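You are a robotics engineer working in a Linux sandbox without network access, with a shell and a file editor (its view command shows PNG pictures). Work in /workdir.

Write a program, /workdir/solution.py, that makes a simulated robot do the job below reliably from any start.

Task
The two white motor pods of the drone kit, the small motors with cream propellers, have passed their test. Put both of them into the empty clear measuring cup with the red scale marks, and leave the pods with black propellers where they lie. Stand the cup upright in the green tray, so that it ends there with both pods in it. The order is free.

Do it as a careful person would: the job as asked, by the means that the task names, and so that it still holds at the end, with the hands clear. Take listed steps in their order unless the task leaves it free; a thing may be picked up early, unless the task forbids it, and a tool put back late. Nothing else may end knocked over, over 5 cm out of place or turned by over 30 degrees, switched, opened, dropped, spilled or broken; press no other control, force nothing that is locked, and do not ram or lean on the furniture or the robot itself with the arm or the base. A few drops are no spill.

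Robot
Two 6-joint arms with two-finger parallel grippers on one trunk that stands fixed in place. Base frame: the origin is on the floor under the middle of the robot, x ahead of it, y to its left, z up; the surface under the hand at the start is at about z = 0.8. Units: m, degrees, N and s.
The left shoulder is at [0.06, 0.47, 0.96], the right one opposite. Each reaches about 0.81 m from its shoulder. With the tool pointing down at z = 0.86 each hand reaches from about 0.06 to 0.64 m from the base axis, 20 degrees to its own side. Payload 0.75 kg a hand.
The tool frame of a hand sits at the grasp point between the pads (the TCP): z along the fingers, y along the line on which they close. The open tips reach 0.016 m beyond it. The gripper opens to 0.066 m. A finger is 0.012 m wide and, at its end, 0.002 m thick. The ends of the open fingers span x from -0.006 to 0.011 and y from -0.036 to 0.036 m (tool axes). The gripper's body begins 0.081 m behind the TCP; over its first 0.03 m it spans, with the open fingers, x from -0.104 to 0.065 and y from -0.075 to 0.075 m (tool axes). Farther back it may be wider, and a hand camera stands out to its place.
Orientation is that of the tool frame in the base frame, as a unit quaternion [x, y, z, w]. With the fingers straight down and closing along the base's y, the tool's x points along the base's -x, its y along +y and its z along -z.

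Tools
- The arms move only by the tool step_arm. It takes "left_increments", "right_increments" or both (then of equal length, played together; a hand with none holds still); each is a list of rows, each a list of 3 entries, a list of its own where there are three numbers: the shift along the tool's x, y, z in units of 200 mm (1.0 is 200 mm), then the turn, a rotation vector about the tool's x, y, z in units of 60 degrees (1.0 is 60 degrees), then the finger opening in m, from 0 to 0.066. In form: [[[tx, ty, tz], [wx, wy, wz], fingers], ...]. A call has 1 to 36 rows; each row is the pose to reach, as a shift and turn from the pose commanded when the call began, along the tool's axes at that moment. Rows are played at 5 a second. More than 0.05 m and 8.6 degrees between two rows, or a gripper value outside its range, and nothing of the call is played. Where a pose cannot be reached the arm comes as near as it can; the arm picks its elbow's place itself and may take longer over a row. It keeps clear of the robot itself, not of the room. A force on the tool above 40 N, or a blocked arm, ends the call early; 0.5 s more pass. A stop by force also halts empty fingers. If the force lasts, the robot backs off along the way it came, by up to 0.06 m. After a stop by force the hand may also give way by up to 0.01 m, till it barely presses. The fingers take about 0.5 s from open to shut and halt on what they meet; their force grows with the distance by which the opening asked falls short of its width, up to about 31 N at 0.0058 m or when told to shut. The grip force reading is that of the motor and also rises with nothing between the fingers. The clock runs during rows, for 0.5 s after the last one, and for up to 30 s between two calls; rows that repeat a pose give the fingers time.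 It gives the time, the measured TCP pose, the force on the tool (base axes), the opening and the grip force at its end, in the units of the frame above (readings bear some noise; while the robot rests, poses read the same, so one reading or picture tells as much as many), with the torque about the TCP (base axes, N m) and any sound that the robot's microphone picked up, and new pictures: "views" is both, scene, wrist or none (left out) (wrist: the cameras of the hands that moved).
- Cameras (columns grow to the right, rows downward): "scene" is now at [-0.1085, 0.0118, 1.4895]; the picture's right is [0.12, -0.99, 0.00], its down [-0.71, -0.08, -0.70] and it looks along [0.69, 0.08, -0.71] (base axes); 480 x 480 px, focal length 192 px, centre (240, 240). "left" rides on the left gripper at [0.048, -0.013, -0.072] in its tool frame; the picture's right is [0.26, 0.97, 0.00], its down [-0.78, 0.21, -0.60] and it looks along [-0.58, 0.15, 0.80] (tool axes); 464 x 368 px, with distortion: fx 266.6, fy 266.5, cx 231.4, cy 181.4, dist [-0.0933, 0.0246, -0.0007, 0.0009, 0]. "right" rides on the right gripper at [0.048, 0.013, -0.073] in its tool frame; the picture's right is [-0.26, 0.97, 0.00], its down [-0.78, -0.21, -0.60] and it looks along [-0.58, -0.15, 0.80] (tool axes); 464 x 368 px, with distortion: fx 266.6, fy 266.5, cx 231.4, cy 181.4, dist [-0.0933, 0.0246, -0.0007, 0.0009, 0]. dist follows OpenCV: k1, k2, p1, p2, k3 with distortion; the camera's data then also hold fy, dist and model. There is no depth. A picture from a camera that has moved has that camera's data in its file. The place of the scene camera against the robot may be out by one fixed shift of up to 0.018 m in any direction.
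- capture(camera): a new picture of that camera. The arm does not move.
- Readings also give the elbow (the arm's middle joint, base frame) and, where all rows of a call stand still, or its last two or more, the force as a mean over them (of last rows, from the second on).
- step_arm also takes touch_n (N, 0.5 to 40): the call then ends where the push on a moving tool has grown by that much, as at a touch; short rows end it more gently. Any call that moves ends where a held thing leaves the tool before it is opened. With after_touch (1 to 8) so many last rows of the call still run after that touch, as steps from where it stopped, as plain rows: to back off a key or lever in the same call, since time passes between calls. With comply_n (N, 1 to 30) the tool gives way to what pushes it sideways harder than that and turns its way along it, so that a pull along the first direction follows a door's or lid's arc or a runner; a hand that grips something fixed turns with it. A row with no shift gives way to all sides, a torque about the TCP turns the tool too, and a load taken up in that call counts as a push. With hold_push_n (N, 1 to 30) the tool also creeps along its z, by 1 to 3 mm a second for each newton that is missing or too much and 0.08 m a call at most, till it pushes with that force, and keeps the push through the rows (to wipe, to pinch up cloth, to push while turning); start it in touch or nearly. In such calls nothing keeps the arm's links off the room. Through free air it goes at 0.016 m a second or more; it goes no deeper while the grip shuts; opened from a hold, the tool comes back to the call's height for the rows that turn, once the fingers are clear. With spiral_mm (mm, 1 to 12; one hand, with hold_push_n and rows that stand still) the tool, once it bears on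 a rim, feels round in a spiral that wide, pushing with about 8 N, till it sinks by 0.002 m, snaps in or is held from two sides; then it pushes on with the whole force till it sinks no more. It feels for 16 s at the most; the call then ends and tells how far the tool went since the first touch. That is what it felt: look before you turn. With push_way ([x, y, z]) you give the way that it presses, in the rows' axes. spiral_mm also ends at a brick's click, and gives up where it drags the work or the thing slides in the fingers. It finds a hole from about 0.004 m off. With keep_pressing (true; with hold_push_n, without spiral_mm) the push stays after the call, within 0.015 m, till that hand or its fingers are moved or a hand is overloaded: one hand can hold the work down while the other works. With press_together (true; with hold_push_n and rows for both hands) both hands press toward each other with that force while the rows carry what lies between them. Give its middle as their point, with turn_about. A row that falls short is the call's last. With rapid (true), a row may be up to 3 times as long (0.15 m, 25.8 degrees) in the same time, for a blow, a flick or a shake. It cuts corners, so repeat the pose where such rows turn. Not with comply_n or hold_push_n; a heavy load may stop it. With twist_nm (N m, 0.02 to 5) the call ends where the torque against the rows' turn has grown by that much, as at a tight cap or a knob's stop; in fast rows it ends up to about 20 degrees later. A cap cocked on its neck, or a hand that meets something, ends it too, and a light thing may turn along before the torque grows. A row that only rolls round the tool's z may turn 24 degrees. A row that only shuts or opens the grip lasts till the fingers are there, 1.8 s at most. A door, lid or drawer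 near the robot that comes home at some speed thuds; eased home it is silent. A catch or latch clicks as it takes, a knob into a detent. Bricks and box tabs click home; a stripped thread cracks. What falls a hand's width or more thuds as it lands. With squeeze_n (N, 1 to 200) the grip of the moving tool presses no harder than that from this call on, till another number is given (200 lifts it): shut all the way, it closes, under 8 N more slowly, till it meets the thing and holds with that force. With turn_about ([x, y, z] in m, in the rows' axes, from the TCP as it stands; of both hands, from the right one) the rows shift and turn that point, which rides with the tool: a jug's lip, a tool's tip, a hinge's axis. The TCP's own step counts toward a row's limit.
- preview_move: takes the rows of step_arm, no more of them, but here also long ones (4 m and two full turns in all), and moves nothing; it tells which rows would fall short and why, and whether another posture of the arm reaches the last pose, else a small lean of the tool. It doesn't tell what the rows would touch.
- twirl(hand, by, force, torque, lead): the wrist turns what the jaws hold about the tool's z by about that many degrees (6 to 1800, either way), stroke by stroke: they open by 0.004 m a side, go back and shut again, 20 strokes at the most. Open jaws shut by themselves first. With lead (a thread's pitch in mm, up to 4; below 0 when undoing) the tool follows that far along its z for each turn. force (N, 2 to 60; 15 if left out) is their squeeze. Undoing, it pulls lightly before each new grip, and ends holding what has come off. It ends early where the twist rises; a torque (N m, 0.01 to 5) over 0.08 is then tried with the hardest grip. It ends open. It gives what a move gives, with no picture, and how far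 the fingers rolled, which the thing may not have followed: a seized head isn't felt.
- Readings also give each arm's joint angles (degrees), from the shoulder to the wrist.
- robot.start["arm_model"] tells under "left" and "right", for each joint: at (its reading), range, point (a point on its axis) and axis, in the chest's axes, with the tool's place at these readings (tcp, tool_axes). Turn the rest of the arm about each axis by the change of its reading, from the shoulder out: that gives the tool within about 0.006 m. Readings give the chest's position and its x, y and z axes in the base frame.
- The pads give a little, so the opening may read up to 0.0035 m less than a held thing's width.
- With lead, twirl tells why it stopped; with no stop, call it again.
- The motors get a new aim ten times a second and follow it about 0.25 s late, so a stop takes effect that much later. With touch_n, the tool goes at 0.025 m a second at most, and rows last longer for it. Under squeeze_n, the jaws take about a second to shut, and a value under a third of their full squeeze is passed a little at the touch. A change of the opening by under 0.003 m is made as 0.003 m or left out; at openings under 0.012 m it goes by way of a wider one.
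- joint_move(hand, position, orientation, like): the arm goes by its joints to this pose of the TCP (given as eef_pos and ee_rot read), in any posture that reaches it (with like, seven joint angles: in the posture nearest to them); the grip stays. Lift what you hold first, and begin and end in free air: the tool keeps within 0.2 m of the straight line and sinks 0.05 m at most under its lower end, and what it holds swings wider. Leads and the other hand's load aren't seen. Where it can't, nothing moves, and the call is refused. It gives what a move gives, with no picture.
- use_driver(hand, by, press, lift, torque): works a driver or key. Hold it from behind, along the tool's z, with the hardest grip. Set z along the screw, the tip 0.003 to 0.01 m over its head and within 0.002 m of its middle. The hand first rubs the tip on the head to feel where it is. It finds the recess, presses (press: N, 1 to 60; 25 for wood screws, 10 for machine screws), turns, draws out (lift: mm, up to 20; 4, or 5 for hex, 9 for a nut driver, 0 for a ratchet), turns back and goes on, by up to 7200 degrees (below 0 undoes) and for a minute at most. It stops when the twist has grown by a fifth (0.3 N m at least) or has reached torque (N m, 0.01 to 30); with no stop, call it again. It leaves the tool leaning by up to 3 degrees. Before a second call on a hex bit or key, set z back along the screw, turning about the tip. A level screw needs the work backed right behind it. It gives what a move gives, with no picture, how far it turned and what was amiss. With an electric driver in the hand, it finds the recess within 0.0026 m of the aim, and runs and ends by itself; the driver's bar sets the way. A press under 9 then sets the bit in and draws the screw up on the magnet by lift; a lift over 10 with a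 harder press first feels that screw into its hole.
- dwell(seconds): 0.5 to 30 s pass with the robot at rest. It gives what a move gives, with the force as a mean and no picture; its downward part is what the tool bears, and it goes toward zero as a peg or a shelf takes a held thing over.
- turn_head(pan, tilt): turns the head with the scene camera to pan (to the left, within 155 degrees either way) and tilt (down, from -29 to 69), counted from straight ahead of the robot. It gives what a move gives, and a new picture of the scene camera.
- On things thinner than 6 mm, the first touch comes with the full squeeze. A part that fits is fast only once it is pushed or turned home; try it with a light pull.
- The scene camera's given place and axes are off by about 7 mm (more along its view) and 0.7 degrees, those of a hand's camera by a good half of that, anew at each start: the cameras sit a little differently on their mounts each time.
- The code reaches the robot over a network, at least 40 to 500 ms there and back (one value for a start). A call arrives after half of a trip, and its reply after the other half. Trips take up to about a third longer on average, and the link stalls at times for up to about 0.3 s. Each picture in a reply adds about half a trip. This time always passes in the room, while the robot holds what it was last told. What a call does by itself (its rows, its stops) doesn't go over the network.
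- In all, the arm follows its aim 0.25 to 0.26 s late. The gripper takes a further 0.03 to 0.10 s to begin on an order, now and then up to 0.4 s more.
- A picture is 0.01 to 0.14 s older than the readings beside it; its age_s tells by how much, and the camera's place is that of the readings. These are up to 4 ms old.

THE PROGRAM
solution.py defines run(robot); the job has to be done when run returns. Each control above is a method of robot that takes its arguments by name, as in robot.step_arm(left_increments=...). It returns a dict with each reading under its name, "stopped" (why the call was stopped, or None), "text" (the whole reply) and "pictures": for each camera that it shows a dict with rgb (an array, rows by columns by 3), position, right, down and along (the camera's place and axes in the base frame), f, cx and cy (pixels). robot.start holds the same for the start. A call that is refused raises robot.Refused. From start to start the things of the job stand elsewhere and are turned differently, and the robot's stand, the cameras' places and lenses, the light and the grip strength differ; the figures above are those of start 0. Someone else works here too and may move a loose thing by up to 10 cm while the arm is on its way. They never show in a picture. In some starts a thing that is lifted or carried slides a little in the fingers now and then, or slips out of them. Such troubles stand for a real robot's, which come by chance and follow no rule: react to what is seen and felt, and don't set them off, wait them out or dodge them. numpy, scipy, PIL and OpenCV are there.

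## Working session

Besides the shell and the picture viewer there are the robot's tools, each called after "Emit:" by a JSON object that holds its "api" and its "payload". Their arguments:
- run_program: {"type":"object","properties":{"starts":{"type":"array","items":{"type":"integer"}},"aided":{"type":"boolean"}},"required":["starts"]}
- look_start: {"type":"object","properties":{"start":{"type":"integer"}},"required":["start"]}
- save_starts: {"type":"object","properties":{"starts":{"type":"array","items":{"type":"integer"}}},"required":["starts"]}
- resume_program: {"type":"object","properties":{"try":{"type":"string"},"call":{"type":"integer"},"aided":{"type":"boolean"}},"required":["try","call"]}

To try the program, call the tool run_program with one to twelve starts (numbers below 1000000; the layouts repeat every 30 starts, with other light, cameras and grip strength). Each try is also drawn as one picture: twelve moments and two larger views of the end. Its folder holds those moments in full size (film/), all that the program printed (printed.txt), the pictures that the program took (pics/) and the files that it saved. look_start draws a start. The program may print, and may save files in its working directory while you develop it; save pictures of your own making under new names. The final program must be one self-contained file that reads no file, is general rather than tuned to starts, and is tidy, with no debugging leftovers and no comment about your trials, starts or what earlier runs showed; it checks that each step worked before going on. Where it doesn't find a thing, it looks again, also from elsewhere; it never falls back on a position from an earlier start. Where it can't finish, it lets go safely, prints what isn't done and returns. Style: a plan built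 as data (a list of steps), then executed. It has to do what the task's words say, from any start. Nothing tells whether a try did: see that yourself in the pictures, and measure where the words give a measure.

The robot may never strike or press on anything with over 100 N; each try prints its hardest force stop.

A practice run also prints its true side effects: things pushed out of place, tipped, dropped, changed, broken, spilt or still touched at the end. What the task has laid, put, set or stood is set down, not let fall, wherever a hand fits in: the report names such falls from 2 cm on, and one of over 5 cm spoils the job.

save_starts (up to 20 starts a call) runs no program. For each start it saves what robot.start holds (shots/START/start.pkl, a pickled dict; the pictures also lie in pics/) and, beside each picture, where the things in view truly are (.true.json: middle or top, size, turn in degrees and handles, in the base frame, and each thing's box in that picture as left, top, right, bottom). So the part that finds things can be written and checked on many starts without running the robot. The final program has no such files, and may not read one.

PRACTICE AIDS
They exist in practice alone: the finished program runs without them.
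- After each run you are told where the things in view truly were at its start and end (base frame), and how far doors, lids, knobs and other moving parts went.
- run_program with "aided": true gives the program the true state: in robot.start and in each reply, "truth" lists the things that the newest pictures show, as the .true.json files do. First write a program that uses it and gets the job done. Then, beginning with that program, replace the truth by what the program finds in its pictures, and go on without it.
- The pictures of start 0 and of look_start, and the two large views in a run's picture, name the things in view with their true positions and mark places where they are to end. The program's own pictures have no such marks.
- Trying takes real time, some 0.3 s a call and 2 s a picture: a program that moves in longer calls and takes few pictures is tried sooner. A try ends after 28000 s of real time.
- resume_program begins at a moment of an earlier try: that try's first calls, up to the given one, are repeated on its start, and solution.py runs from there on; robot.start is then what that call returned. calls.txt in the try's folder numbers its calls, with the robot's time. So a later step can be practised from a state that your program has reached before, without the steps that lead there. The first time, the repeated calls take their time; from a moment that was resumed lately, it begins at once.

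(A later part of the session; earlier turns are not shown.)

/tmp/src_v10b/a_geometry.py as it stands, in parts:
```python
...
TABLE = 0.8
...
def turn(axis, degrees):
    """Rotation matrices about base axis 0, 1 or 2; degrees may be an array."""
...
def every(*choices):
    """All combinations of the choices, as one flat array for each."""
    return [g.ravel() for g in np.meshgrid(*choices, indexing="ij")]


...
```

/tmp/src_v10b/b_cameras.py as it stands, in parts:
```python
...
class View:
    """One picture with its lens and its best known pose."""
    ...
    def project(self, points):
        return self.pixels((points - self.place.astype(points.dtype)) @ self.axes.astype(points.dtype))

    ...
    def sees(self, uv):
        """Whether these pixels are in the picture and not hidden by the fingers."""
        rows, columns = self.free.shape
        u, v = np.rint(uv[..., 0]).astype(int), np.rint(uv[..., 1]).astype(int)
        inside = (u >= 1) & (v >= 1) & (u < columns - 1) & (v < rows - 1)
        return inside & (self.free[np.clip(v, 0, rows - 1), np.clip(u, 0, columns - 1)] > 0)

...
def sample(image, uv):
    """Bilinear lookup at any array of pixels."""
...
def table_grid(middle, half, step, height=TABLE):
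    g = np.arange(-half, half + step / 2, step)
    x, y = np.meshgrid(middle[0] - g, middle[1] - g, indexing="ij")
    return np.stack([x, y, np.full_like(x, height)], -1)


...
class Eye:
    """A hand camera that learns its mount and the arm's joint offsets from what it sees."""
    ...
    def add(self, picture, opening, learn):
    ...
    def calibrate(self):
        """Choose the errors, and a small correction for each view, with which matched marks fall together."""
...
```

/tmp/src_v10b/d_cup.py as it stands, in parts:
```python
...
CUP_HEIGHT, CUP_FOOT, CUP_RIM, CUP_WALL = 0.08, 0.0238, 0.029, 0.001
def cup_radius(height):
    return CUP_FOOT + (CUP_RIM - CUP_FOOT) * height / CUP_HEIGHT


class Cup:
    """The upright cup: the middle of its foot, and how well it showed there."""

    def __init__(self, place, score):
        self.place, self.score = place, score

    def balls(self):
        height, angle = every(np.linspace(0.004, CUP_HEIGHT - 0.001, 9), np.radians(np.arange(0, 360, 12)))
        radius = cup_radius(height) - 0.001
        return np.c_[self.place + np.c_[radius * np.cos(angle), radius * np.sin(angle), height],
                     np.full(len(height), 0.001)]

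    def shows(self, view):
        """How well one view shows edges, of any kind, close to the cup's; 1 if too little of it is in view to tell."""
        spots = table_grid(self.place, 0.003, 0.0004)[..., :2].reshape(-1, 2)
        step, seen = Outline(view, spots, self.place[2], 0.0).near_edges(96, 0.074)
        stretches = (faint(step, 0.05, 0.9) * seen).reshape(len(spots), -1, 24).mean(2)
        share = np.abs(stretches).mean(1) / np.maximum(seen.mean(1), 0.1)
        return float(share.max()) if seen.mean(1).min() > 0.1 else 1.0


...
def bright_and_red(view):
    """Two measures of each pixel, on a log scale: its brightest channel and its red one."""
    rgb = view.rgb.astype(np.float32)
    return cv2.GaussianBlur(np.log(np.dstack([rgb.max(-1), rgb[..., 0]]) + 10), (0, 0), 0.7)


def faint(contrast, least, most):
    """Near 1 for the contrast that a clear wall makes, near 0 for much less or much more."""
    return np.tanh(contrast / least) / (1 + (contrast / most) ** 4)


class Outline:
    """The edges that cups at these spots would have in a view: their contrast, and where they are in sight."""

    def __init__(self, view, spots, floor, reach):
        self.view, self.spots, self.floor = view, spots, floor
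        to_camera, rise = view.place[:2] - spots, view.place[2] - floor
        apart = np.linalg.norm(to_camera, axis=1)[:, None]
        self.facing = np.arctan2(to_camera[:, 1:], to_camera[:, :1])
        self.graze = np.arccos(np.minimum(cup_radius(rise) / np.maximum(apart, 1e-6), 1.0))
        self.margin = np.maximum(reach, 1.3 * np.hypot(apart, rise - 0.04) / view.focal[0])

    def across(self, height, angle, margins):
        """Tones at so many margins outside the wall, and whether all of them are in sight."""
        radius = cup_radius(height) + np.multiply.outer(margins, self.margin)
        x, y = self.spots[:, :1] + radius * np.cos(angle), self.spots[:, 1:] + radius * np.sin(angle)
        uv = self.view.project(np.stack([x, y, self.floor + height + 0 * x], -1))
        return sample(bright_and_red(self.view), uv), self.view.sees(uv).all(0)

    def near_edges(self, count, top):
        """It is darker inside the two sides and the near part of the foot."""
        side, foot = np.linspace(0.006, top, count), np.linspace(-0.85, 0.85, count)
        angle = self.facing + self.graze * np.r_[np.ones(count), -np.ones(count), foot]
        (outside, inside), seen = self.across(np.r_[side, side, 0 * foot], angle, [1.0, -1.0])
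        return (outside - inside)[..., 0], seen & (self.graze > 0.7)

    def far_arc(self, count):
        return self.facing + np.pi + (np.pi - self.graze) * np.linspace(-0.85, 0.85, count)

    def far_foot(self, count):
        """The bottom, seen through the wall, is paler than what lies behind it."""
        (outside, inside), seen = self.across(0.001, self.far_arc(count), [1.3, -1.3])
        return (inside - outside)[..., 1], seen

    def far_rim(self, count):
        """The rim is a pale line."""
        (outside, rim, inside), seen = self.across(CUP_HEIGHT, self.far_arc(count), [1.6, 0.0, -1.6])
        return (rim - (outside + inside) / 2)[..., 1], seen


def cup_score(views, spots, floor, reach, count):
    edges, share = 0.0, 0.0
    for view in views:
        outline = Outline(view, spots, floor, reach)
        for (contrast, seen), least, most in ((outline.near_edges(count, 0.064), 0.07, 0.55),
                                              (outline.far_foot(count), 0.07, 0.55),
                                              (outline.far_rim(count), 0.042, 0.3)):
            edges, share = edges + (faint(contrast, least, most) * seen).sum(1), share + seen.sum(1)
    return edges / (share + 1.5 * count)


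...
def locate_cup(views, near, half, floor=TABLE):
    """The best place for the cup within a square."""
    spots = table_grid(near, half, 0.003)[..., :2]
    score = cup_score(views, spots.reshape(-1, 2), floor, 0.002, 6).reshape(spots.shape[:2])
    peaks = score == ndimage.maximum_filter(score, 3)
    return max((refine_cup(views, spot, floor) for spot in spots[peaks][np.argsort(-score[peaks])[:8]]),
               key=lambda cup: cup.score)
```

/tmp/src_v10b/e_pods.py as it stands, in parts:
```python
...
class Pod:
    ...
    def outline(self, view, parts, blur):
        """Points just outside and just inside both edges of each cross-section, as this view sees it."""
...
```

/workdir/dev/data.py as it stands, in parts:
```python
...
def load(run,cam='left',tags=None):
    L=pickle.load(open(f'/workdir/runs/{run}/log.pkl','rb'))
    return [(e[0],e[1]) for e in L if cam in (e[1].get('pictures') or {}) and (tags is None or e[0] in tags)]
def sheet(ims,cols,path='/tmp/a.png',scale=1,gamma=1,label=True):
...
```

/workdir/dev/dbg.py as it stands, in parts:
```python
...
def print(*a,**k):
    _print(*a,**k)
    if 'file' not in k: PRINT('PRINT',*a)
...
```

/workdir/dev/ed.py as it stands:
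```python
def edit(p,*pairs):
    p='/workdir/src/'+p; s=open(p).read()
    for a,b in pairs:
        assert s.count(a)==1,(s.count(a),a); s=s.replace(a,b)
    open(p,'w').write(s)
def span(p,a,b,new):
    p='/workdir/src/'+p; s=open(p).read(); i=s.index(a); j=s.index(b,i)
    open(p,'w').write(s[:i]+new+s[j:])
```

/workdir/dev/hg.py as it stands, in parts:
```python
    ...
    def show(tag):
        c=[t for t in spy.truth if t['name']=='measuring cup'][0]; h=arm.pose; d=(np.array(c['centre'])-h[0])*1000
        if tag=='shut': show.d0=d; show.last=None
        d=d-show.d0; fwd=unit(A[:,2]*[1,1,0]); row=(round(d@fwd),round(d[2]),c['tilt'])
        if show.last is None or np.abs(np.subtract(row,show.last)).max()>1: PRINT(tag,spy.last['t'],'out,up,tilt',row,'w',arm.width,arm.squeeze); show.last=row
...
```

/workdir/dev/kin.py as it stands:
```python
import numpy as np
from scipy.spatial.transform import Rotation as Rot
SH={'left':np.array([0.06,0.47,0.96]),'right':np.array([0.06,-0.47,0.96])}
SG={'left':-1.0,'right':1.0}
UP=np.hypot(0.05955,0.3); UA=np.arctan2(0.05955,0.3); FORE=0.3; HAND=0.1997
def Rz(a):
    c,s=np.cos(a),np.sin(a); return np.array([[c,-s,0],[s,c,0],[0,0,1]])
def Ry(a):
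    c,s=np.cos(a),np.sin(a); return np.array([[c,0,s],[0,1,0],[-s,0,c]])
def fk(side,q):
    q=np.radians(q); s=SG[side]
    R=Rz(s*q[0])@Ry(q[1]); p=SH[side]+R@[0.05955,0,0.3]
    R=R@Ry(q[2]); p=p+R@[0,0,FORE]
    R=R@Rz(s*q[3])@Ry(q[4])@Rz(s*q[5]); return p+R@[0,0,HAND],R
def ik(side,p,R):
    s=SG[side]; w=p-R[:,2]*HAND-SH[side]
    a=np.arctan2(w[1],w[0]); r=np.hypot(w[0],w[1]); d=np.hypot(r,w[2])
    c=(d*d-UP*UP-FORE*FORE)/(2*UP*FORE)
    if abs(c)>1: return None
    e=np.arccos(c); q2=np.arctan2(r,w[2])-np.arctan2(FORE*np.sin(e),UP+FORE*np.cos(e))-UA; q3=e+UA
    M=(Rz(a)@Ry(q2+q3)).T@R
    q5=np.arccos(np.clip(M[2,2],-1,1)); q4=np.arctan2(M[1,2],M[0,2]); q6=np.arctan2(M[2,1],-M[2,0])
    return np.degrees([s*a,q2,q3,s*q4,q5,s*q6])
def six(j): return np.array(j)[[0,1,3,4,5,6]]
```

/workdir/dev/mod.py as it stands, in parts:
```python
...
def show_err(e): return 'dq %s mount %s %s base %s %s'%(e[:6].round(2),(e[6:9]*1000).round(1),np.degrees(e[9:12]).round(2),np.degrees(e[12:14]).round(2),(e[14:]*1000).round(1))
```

```bash
cd /workdir; cat dev/mod.py; cat dev/ed.py; cat dev/final.py; grep -n "CUP_LIFT\|^def balls_of" -A0 src/*.py | head -20; sed -n '/^def balls_of/,/^$/p' src/*.py; ls dev
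```

```text
import glob,sys,pickle,time
sys.path.insert(0,'/workdir/dev')
for _f in sorted(glob.glob('/workdir/src/[a-z]_*.py')): exec(compile(open(_f).read(),_f,'exec'))
from data import sheet,load,plot
np.set_printoptions(suppress=True,linewidth=200,precision=4)
def start_of(n): return pickle.load(open(f'/workdir/shots/{n}/start.pkl','rb'))
def q_of(r,side='left'): return inverse(side,np.array(r[side+'_eef_pos']),Rotation.from_quat(r[side+'_ee_rot']).as_matrix())
def show_err(e): return 'dq %s mount %s %s base %s %s'%(e[:6].round(2),(e[6:9]*1000).round(1),np.degrees(e[9:12]).round(2),np.degrees(e[12:14]).round(2),(e[14:]*1000).round(1))
def edit(p,*pairs):
    p='/workdir/src/'+p; s=open(p).read()
    for a,b in pairs:
        assert s.count(a)==1,(s.count(a),a); s=s.replace(a,b)
    open(p,'w').write(s)
def span(p,a,b,new):
    p='/workdir/src/'+p; s=open(p).read(); i=s.index(a); j=s.index(b,i)
    open(p,'w').write(s[:i]+new+s[j:])
import glob,re,ast,builtins
s=''.join(open(f).read() for f in sorted(glob.glob('/workdir/src/[a-y]_*.py')))
s=s.replace('def note(*values):\n    pass\n\n\n','')
s=re.sub(r'(?m)^ +note\(.*\)\n','',s)
assert 'note(' not in s
open('/workdir/solution.py','w').write(s)
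t=ast.parse(s)
print(len(s.splitlines()),'lines; longest',max(map(len,s.splitlines())))
loads={n.id for n in ast.walk(t) if isinstance(n,ast.Name) and isinstance(n.ctx,ast.Load)}|{n.attr for n in ast.walk(t) if isinstance(n,ast.Attribute) and isinstance(n.ctx,ast.Load)}
for n in ast.walk(t):
    if isinstance(n,(ast.FunctionDef,ast.ClassDef)) and n.name not in loads and not n.name.startswith('__'): print('unused def',n.name)
    if isinstance(n,ast.Attribute) and isinstance(n.ctx,ast.Store) and n.attr not in loads: print('unused attr',n.attr,n.lineno)
    if isinstance(n,(ast.Import,ast.ImportFrom)):
        for a in n.names:
            if (a.asname or a.name) not in loads: print('unused import',a.name)
    if isinstance(n,ast.FunctionDef):
        used={m.id for m in ast.walk(n) if isinstance(m,ast.Name) and isinstance(m.ctx,ast.Load)}
        for m in ast.walk(n):
            if isinstance(m,ast.Name) and isinstance(m.ctx,ast.Store) and m.id not in used and m.id!='_': print('unused local',n.name,m.id)
        for a in n.args.args:
            if a.arg not in used and a.arg!='self': print('unused arg',n.name,a.arg)
for n in t.body:
    if isinstance(n,ast.Assign):
        for m in ast.walk(n):
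            if isinstance(m,ast.Name) and isinstance(m.ctx,ast.Store) and m.id not in loads: print('unused global',m.id)
src/e_pods.py:225:def balls_of(things):
--
src/g_plans.py:192:CUP_LIFT = TRAY_HEIGHT + 0.016
--
src/g_plans.py:200:    rooms = [np.min([arm.ease(places + way, axes) for way in (0.0, CUP_LIFT * UP, -0.06 * axes[..., 2])], 0)
--
src/g_plans.py:215:        start, end = (ends[0][n] + CUP_LIFT * UP, axes[n]), (ends[1][m] + CUP_LIFT * UP, axes[m])
--
src/h_job.py:428:        arm, height = self.arm, self.taken_at[0][2] + CUP_LIFT
def balls_of(things):
    return np.concatenate([np.zeros((0, 4))] + [thing.balls() for thing in things])

007_start4_ba.pkl
007_start7_ba.pkl
Q.txt
aims.py
ba0.py
ba1.py
c1.py
c2.py
c3.py
c4.py
c5.py
c6.py
c7.py
calls.py
d1.py
d2.py
data.py
dbg.py
drop.py
e10.py
e11.py
e12.py
e2.py
e3.py
e4.py
e5.py
e6.py
e7.py
e8.py
e9.py
ed.py
f1.py
fault.py
final.py
fitk.py
g1.py
geo.py
hg.py
ih.py
ih2.py
ih3.py
ih4.py
ih5.py
ih6.py
ih7.py
k1.py
k10.py
k11.py
k12.py
k13.py
k14.py
k15.py
k16.py
k17.py
k18.py
k19.py
k2.py
k20.py
k21.py
k22.py
k23.py
k24.py
k25.py
k26.py
k27.py
k28.py
k29.py
k3.py
k30.py
k31.py
k32.py
k33.py
k34.py
k35.py
k4.py
k5.py
k6.py
k7.py
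k8.py
k9.py
kin.py
kinds.py
lay.py
lg.sh
lg2.sh
lib0.py
lib1.py
low.py
m1.py
mk.sh
mkres.sh
mod.py
p1.py
p2.py
podA.pkl
podfit.py
podfit2.py
podgeo.py
podposes7.pkl
r1.py
r10.py
r11.py
r12.py
r2.py
r3.py
r4.py
r5.py
r6.py
r7.py
r8.py
r9.py
replay.py
res_tmp.py
resume.py
rp.py
s1.py
s2.py
s3.py
s4.py
seg.sh
sh.py
sim.py
sim2.py
sim3.py
sim4.py
simb.py
simc.py
simd.py
sime.py
t1.py
t2.py
t3.py
t4.py
t5.py
t6.py
tr.py
tri.py
u1.py
u2.py
u3.py
v1.py
v2.py
v3.py
v4.py
v5.py
v6.py
v7.py
w1.py
w2.py
x7.py
xlib.py
xsettle.py
```

```bash
cd /workdir/dev; cat fault.py | head -50; cat > ly0.py <<'E'
from mod import *
import json
from PIL import Image
st=pickle.load(open('../runs/052_start438/start.pkl','rb'))
eye=Eye('left',st); V={}
for f in sorted(glob.glob('../runs/051_start438/pics/*_left.png'))[1:70]:
    n=int(f.split('/')[-1][:3]); j=json.load(open(f.replace('.png','.json'))); j['rgb']=np.array(Image.open(f))
    V[n]=eye.add(j,0.066,n not in (55,59,63) and n<130)
    if n in (16,29,42,52,76,100,129): eye.calibrate()
print(show_err(eye.errors))
pickle.dump((eye.errors,{n:{k:v.__dict__[k] for k in ('rgb','focal','centre','dist','place','axes','free')} for n,v in V.items()}),open('/tmp/ly438.pkl','wb'))
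mid=np.array([.34,.112,.827]); ims=[];lab=[]
for n,v in V.items():
    if n<63: continue
    uv=v.project(mid); d=np.linalg.norm(v.place-mid)
    if not v.sees(uv) or (mid-v.place)@v.axes[:,2]<0: continue
    s=0.07*266/d
    M=np.array([[110/s,0,110-110/s*uv[0]],[0,110/s,110-110/s*uv[1]]])
    ims.append(cv2.warpAffine(v.rgb,M,(220,220),flags=cv2.INTER_CUBIC)); lab.append(f'{n} {d:.2f}')
print(len(ims)); sheet(ims[:24],6,label=lab[:24],gamma=0.75,scale=1.2)
E
python ly0.py; grep -n "def sheet" -A12 data.py | grep -n "write\|save"
```

```text
# ---- fault injection (practice only)
FAULT=dict(done=False,count=0)
def _kind(spy):
    return KINDS[int(round(abs(spy.start['left_eef_pos'][0])*1e4))%len(KINDS)]
_get=Spy.__getattr__
def _faulty(s,name):
    g=_get(s,name)
    if name!='step_arm': return g
    def h(**kw):
        j=STATE['job']; kind=_kind(s); rows=kw.get('left_increments')
        if FAULT['done'] or rows is None or j.arm.least_width is None: return g(**kw)
        pod=kind[0]=='pod' and j.held is not None and len(j.contents)==kind[1]; cup=kind[0]=='cup' and j.carry is not None
        if pod or cup:
            FAULT['count']+=1
            if FAULT['count']==kind[2]:
                FAULT['done']=True; k=max(1,int(len(rows)*kind[3]))
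                g(left_increments=rows[:k]); z=[0,0,0]
                r=dict(g(left_increments=[[z,z,.066 if cup else .02]]*4+[[z,z,0.0]]*8)); r['stopped']='injected slip'
                PRINT('FAULT',kind,r['left_eef_pos'],r['left_grip_width']); return r
        return g(**kw)
    return h
Spy.__getattr__=_faulty
_find_tray=Job.find_tray
def _bad_tray(self):
    _find_tray(self); kind=_kind(STATE['spy'])
    if kind[0]=='tray' and not FAULT['done']:
        FAULT['done']=True; self.tray.place=self.tray.place+turn(2,self.tray.yaw)@np.array([kind[1],kind[2],0]); PRINT('FAULT',kind)
PLAN[:]=[(a,b,_bad_tray if c is _find_tray else c,d) for a,b,c,d in PLAN]
dq [-0.   -0.05 -0.43 -0.57  0.4   1.22] mount [-6.5 -2.2  5.8] [-0.41  0.    0.02] base [-0.02  0.34] [-1.3]
38
9:14-    cv2.imwrite(path,np.vstack([np.hstack(out[i:i+cols]) for i in range(0,len(out),cols)])[:,:,::-1])
```

```bash
cd /workdir/dev; grep -n "def sheet" data.py
```

```text
6:def sheet(ims,cols,path='/tmp/a.png',scale=1,gamma=1,label=True):
```

View /tmp/s.png

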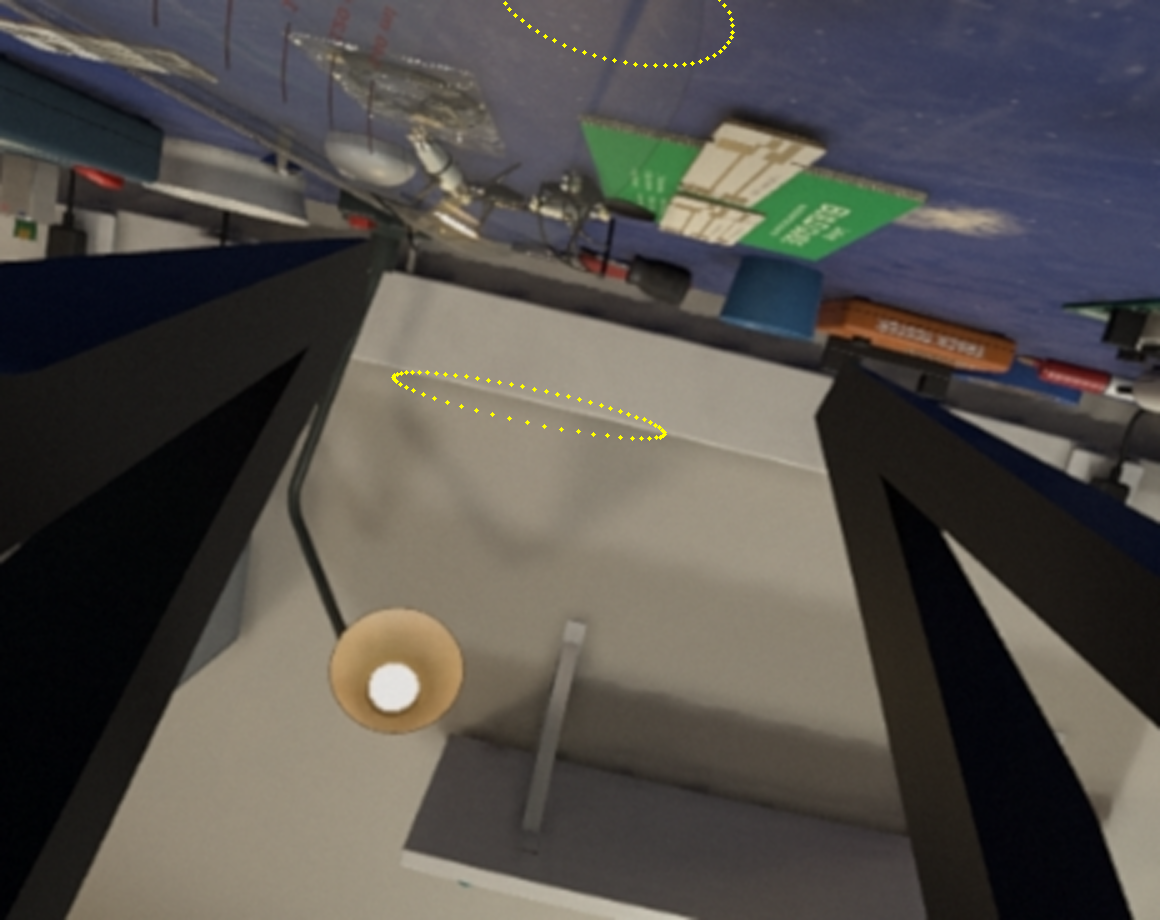

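View /tmp/a.png

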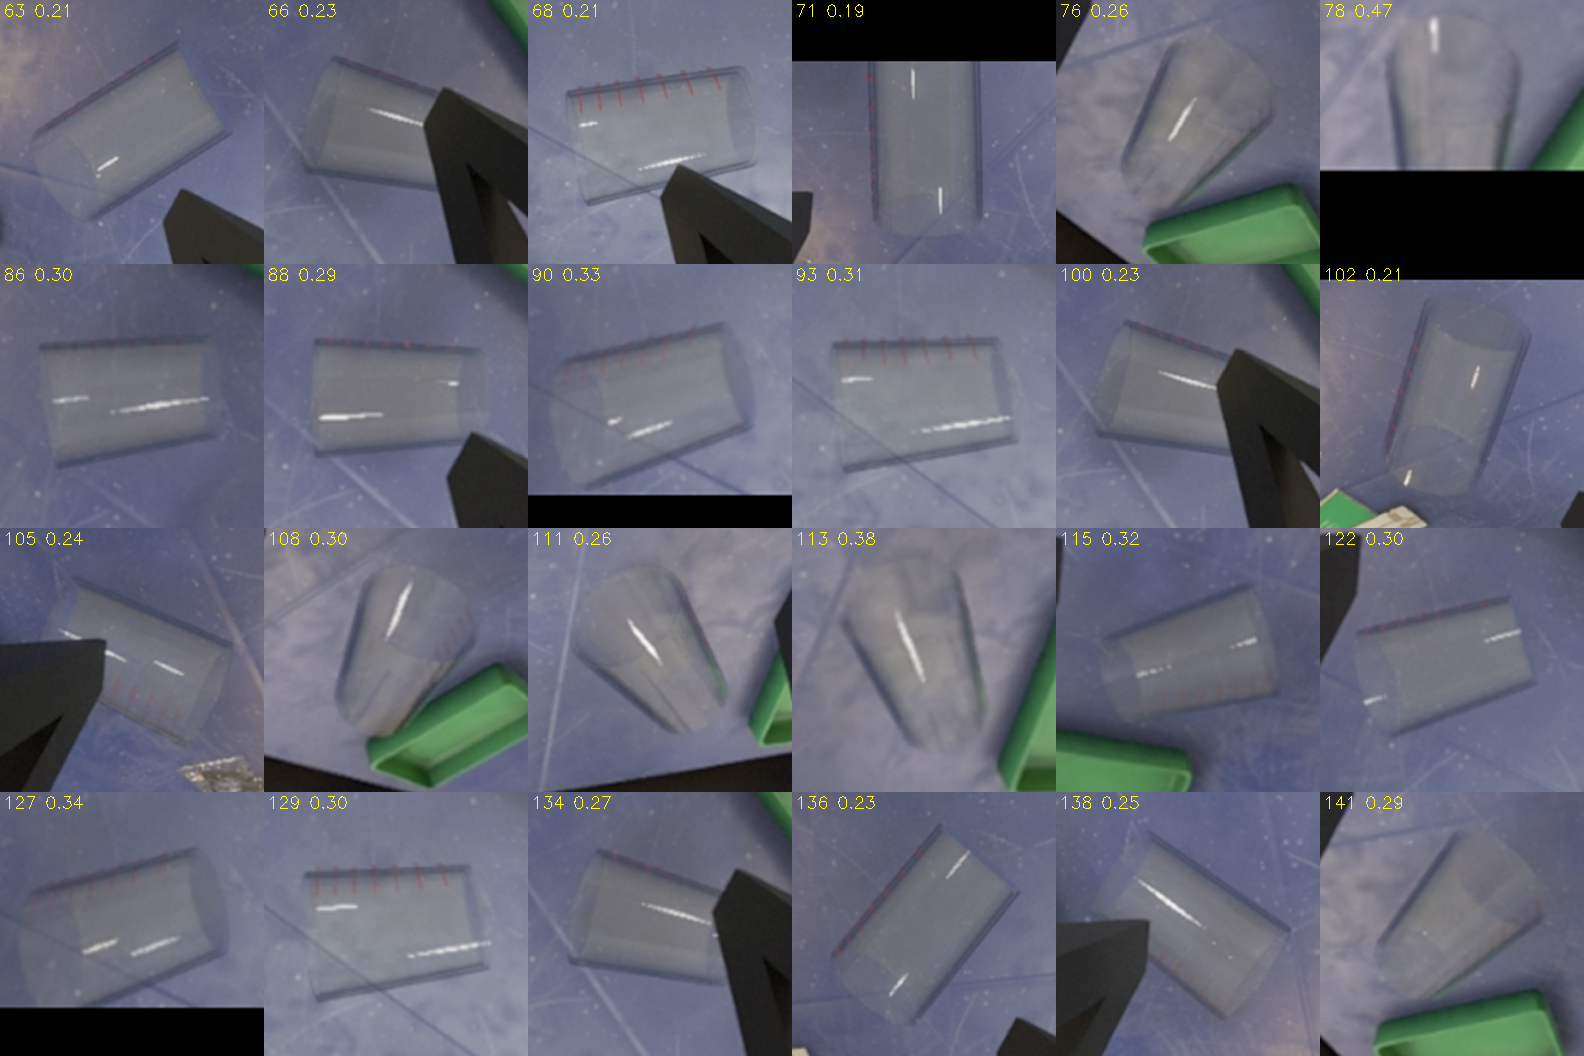

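```bash
cd /workdir/dev; sed -n '/^class Tray/,/^def /p' ../src/f_bench.py; grep -n "TRAY_.*=" ../src/f_bench.py; grep -n "Outline\|cup_score\|refine_cup\|Cup(" ../src/*.py; cat > ly1.py <<'E'
from ed import *
span('d_cup.py','class Outline:','    def far_arc','''class Outline:
    """The edges that cups with their feet at these spots would have in a view: their contrast, and where they show."""

    def __init__(self, view, feet, reach, axes=np.eye(3)):
        self.view, self.feet, self.axes = view, feet, axes
        x, y, rise = ((view.place - feet) @ axes).T[..., None]
        apart = np.hypot(x, y)
        self.facing = np.arctan2(y, x)
        self.graze = np.arccos(np.minimum(cup_radius(rise) / np.maximum(apart, 1e-6), 1.0))
        self.margin = np.maximum(reach, 1.3 * np.hypot(apart, rise - 0.04) / view.focal[0])

    def tones(self, height, angle, radius):
        """Tones at some sets of points, and where all of the sets are in sight."""
        local = np.stack(np.broadcast_arrays(radius * np.cos(angle), radius * np.sin(angle), height), -1)
        uv = self.view.project(self.feet[:, None] + local @ self.axes.T)
        return sample(bright_and_red(self.view), uv), self.view.sees(uv).all(0)

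    def across(self, height, angle, margins):
        """Tones at so many margins outside the wall."""
        return self.tones(height, angle, cup_radius(height) + np.multiply.outer(margins, self.margin))

    def near_edges(self, count, top, with_foot=True):
        """It is darker inside the two sides and the near part of the foot."""
        side, foot = np.linspace(0.006, top, count), np.linspace(-0.85, 0.85, count * with_foot)
        angle = self.facing + self.graze * np.r_[np.ones(count), -np.ones(count), foot]
        (outside, inside), seen = self.across(np.r_[side, side, 0 * foot], angle, [1.0, -1.0])
        return (outside - inside)[..., 0], seen & (self.graze > 0.7)

    def ends(self, count):
        """The upper wall of a fallen cup is paler than what lies beyond its two ends."""
        outward, angle = every([-1, 1], np.pi + np.linspace(-0.8, 0.8, count))
        height = CUP_HEIGHT * (outward > 0)
        beside = np.multiply.outer([1.5, -1.5], self.margin * outward)
        (outside, inside), seen = self.tones(height + beside, angle, cup_radius(height))
        return (inside - outside)[..., 1], seen

''')
edit('d_cup.py',
('''        spots = table_grid(self.place, 0.003, 0.0004)[..., :2].reshape(-1, 2)
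        step, seen = Outline(view, spots, self.place[2], 0.0).near_edges(96, 0.074)''',
'''        spots = table_grid(self.place, 0.003, 0.0004, self.place[2]).reshape(-1, 3)
        step, seen = Outline(view, spots, 0.0).near_edges(96, 0.074)'''),
('outline = Outline(view, spots, floor, reach)','outline = Outline(view, np.c_[spots, np.full(len(spots), floor)], reach)'))
E
python ly1.py; cat > ly2.py <<'E'
from mod import *
def views_of(path):
    err,D=pickle.load(open(path,'rb')); V={}
    for n,d in D.items():
        v=View.__new__(View); v.__dict__.update(d); V[n]=v
    return V
TAPER=np.degrees(np.arctan2(CUP_RIM-CUP_FOOT,CUP_HEIGHT))
def fscore(views,mids,heading,tilt,reach,count,parts=False):
    axes=turn(2,heading)@turn(1,tilt); feet=mids-0.04*axes[:,2]
    E=np.zeros((2,len(mids))); S=np.zeros((2,len(mids)))
    for view in views:
        o=Outline(view,feet,reach,axes)
        for k,((c,seen),least,most) in enumerate(((o.near_edges(count,0.072,False),0.07,0.55),(o.ends(count),0.05,0.4))):
            E[k]+=(faint(c,least,most)*seen).sum(1); S[k]+=seen.sum(1)
    return E/(S+1) if parts else E.sum(0)/(S.sum(0)+2*count)
if __name__=='__main__':
    V=views_of('/tmp/ly438.pkl')
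    for ns in ([66,68,71,73,76],[100,102,105,108,111],[78,81,83,86,88,90,93,95,97]):
        views=[V[n] for n in ns]
        g=table_grid([.34,.112],0.006,0.001,0.8263).reshape(-1,3)
        for base in (-148,32):
            best=max(((fscore(views,g,h,90-TAPER,0,20).max(),h) for h in np.arange(base-12,base+13,2)))
            s=fscore(views,g,best[1],90-TAPER,0,20); m=g[s.argmax()]
            print(ns,best,m,fscore(views,m[None],best[1],90-TAPER,0,20,True).T)
        print('upright',locate_cup(views,np.array([.396,.15,.8]),.13).__dict__)
E
python ly2.py
```

```text
class Tray:
    def __init__(self, place, yaw, score):
        self.place, self.yaw, self.score = place, yaw, score

    def spare(self, cup):
        """Gap between the foot of a cup at this place and the nearest wall (below zero: not inside)."""
        local = (cup - self.place) @ turn(2, self.yaw)
        return (TRAY_SIZE / 2 - 0.003 - np.abs(local[:2])).min() - CUP_FOOT

    def balls(self):
        edge = np.linspace(-0.5, 0.5, 13)
        rim = np.concatenate([np.c_[edge, 0 * edge + side][:, ::order] for side in (-0.5, 0.5) for order in (1, -1)])
        local = np.c_[rim * TRAY_SIZE, np.full(len(rim), TRAY_HEIGHT - 0.002)]
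        return np.c_[self.place + local @ turn(2, self.yaw).T, np.full(len(rim), 0.002)]

    def shows(self, view):
        """How well green, however pale through the cup, fills the tray's outline; 1 if too little is in view."""
        grid = table_grid(self.place, 0.12, 0.003, TABLE + TRAY_HEIGHT)
        beyond = [(np.abs((points - self.place) @ turn(2, self.yaw))[..., :2] - TRAY_SIZE / 2).max(-1) for points in
                  (grid, view.place + (grid - view.place) * (view.place[2] - TABLE) / (view.place[2] - grid[..., 2:]))]
        uv = view.project(grid)
        seen, green = view.sees(uv) & ((grid - view.place) @ view.axes[:, 2] > 0.02), sample(greenness(view), uv) > 0
        inside, outside = seen & (beyond[0] < -0.003), seen & (np.minimum(*beyond) > 0.012)
        either = inside.sum() + (green & outside).sum()
        return (green & inside).sum() / either if either > 40 else 1.0


def locate_tray(views, near, half):
5:TRAY_SIZE, TRAY_HEIGHT, TRAY_FLOOR = np.array([0.12, 0.085]), 0.022, 0.003
../src/d_cup.py:27:        step, seen = Outline(view, spots, self.place[2], 0.0).near_edges(96, 0.074)
../src/d_cup.py:45:class Outline:
../src/d_cup.py:84:def cup_score(views, spots, floor, reach, count):
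../src/d_cup.py:87:        outline = Outline(view, spots, floor, reach)
../src/d_cup.py:95:def refine_cup(views, spot, floor):
../src/d_cup.py:98:        score = cup_score(views, spots, floor, 0.0, 20)
../src/d_cup.py:101:    return Cup(np.r_[spot, floor], float(score.max()))
../src/d_cup.py:107:    score = cup_score(views, spots.reshape(-1, 2), floor, 0.002, 6).reshape(spots.shape[:2])
../src/d_cup.py:109:    return max((refine_cup(views, spot, floor) for spot in spots[peaks][np.argsort(-score[peaks])[:8]]),
../src/h_job.py:162:        return cup and Cup(cup.place, CLEAR_CUP)
[66, 68, 71, 73, 76] (np.float64(0.28123239237804465), np.int64(-158)) [0.339  0.111  0.8263] [[0.31   0.3224]]
[66, 68, 71, 73, 76] (np.float64(0.6572954231584576), np.int64(34)) [0.34   0.112  0.8263] [[0.8974 0.5347]]
upright {'place': array([0.473 , 0.1901, 0.8   ]), 'score': 0.2680136252277838}
[100, 102, 105, 108, 111] (np.float64(0.3349875398650574), np.int64(-138)) [0.334  0.108  0.8263] [[0.4207 0.3168]]
[100, 102, 105, 108, 111] (np.float64(0.6669967273356383), np.int64(32)) [0.34   0.113  0.8263] [[0.9023 0.5637]]
upright {'place': array([0.2668, 0.0489, 0.8   ]), 'score': 0.2213134265336834}
[78, 81, 83, 86, 88, 90, 93, 95, 97] (np.float64(0.33150973820328966), np.int64(-158)) [0.339  0.11   0.8263] [[0.3735 0.3488]]
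[78, 81, 83, 86, 88, 90, 93, 95, 97] (np.float64(0.6545791343368333), np.int64(32)) [0.339  0.112  0.8263] [[0.9351 0.507 ]]
upright {'place': array([0.4711, 0.1867, 0.8   ]), 'score': 0.2530810231495773}
```

```bash
cd /workdir/dev; cat > ly3.py <<'E'
from ed import *
span('d_cup.py','class Cup:','    def shows','''class Cup:
    """The middle of the cup's foot, how well it showed there, and its axes (z points from foot to rim)."""

    def __init__(self, place, score, axes=np.eye(3)):
        self.place, self.score, self.axes = place, score, axes

    @property
    def middle(self):
        return self.place + CUP_HEIGHT / 2 * self.axes[:, 2]

    def balls(self):
        height, angle = every(np.linspace(0.004, CUP_HEIGHT - 0.001, 9), np.radians(np.arange(0, 360, 12)))
        radius = cup_radius(height) - 0.001
        return np.c_[self.place + np.c_[radius * np.cos(angle), radius * np.sin(angle), height] @ self.axes.T,
                     np.full(len(height), 0.001)]

''')
span('d_cup.py','def cup_score','def refine_cup','''def edge_score(edges, count):
    """How much of these edges shows; each comes with the range of contrast that suits it."""
    shown, share = 0.0, 0.0
    for (contrast, seen), least, most in edges:
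        shown, share = shown + (faint(contrast, least, most) * seen).sum(1), share + seen.sum(1)
    return shown / (share + 1.5 * count)


def cup_score(views, spots, floor, reach, count):
    outlines = (Outline(view, np.c_[spots, np.full(len(spots), floor)], reach) for view in views)
    return edge_score((edge for outline in outlines for edge in ((outline.near_edges(count, 0.064), 0.07, 0.55),
                                                                 (outline.far_foot(count), 0.07, 0.55),
                                                                 (outline.far_rim(count), 0.042, 0.3))), count)


''')
open('/workdir/src/d_cup.py','a').write('''

def fallen_cups(views, near, half, step, heading, tilt, reach, count):
    """The likeliest cups that rest on the bench with this tilt toward this heading, their middles in a square."""
    axes = turn(2, heading) @ turn(1, tilt)
    along, down = CUP_HEIGHT / 2 * axes[:, 2], -axes[2, 0]
    middles = table_grid(near, half, step, TABLE + max(CUP_FOOT * down + along[2], CUP_RIM * down - along[2]))
    feet = middles.reshape(-1, 3) - along
    outlines = (Outline(view, feet, reach, axes) for view in views)
    score = edge_score((edge for outline in outlines for edge in ((outline.near_edges(count, 0.072, False), 0.07, 0.55),
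                                                                  (outline.ends(count), 0.05, 0.4))), count)
    return Cup(feet[score.argmax()], float(score.max()), axes), heading, tilt


def locate_fallen_cup(views, near, half):
    """The best pose within a square for a cup that lies on its side or leans on something."""
    def best(tries):
        return sorted(tries, key=lambda found: -found[0].score)

    found = best(fallen_cups(views, near, half, 0.004, heading, tilt, 0.0025, 4)
                 for heading, tilt in zip(*every(np.arange(0, 360, 12), [86, 70, 54])))
    for keep, step, degrees, reach in ((10, 0.002, 6, 0.002), (4, 0.001, 3, 0.0), (2, 0.001, 2, 0.0), (1, 0.0005, 1, 0.0)):
        found = best(best(fallen_cups(views, cup.middle, 3 * step, step, heading + a, tilt + b, reach, 12)
                          for a, b in zip(*every([-degrees, 0, degrees], [-degrees, 0, degrees])))[0]
                     for cup, heading, tilt in found[:keep])
    return found[0][0]
''')
E
python ly3.py; cat > ly4.py <<'E'
from mod import *
from ly2 import views_of
V=views_of('/tmp/ly438.pkl')
for ns,half in (([66,68,71,73,76],.16),([100,102,105,108,111],.16),([134,136,138,141,143],.16),([78,81,83,86,88,90,93,95,97],.25)):
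    t=time.process_time(); c=locate_fallen_cup([V[n] for n in ns],np.array([.396,.15]),half)
    print(ns,c.middle,c.axes[:,2],c.score,'cpu',time.process_time()-t)
for ns in ([32,34,37,39,42],[45,48,52]):
    t=time.process_time(); c=locate_fallen_cup([V[n] for n in ns],np.array([.396,.15]),.16)
    print('upright',ns,c.middle,c.axes[:,2],c.score,'cpu',time.process_time()-t,locate_cup([V[n] for n in ns],np.array([.396,.15]),.13).__dict__)
E
python ly4.py; nproc
```

```text
[66, 68, 71, 73, 76] [0.339  0.112  0.8276] [0.8382 0.5443 0.0349] 0.676148208917356 cpu 19.155668082
[100, 102, 105, 108, 111] [0.3405 0.113  0.8265] [0.846  0.5286 0.0698] 0.693981458875868 cpu 19.276326305
[134, 136, 138, 141, 143] [0.3405 0.113  0.8265] [0.846  0.5286 0.0698] 0.7453339389178544 cpu 19.33214048
[78, 81, 83, 86, 88, 90, 93, 95, 97] [0.339  0.1115 0.8269] [0.8469 0.5292 0.0523] 0.670201301574707 cpu 72.66669305100001
upright [32, 34, 37, 39, 42] [0.323  0.014  0.8269] [ 0.998  -0.0349  0.0523] 0.5954026308926669 cpu 14.930669845000011 {'place': array([0.3967, 0.1511, 0.8   ]), 'score': 0.686599406790226, 'axes': array([[1., 0., 0.],
       [0., 1., 0.],
       [0., 0., 1.]])}
upright [45, 48, 52] [0.5385 0.0555 0.8298] [-0.9875 -0.0172  0.1564] 0.471541995093936 cpu 8.610449251000006 {'place': array([0.3968, 0.1505, 0.8   ]), 'score': 0.5810867605857479, 'axes': array([[1., 0., 0.],
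       [0., 1., 0.],
       [0., 0., 1.]])}
2
```

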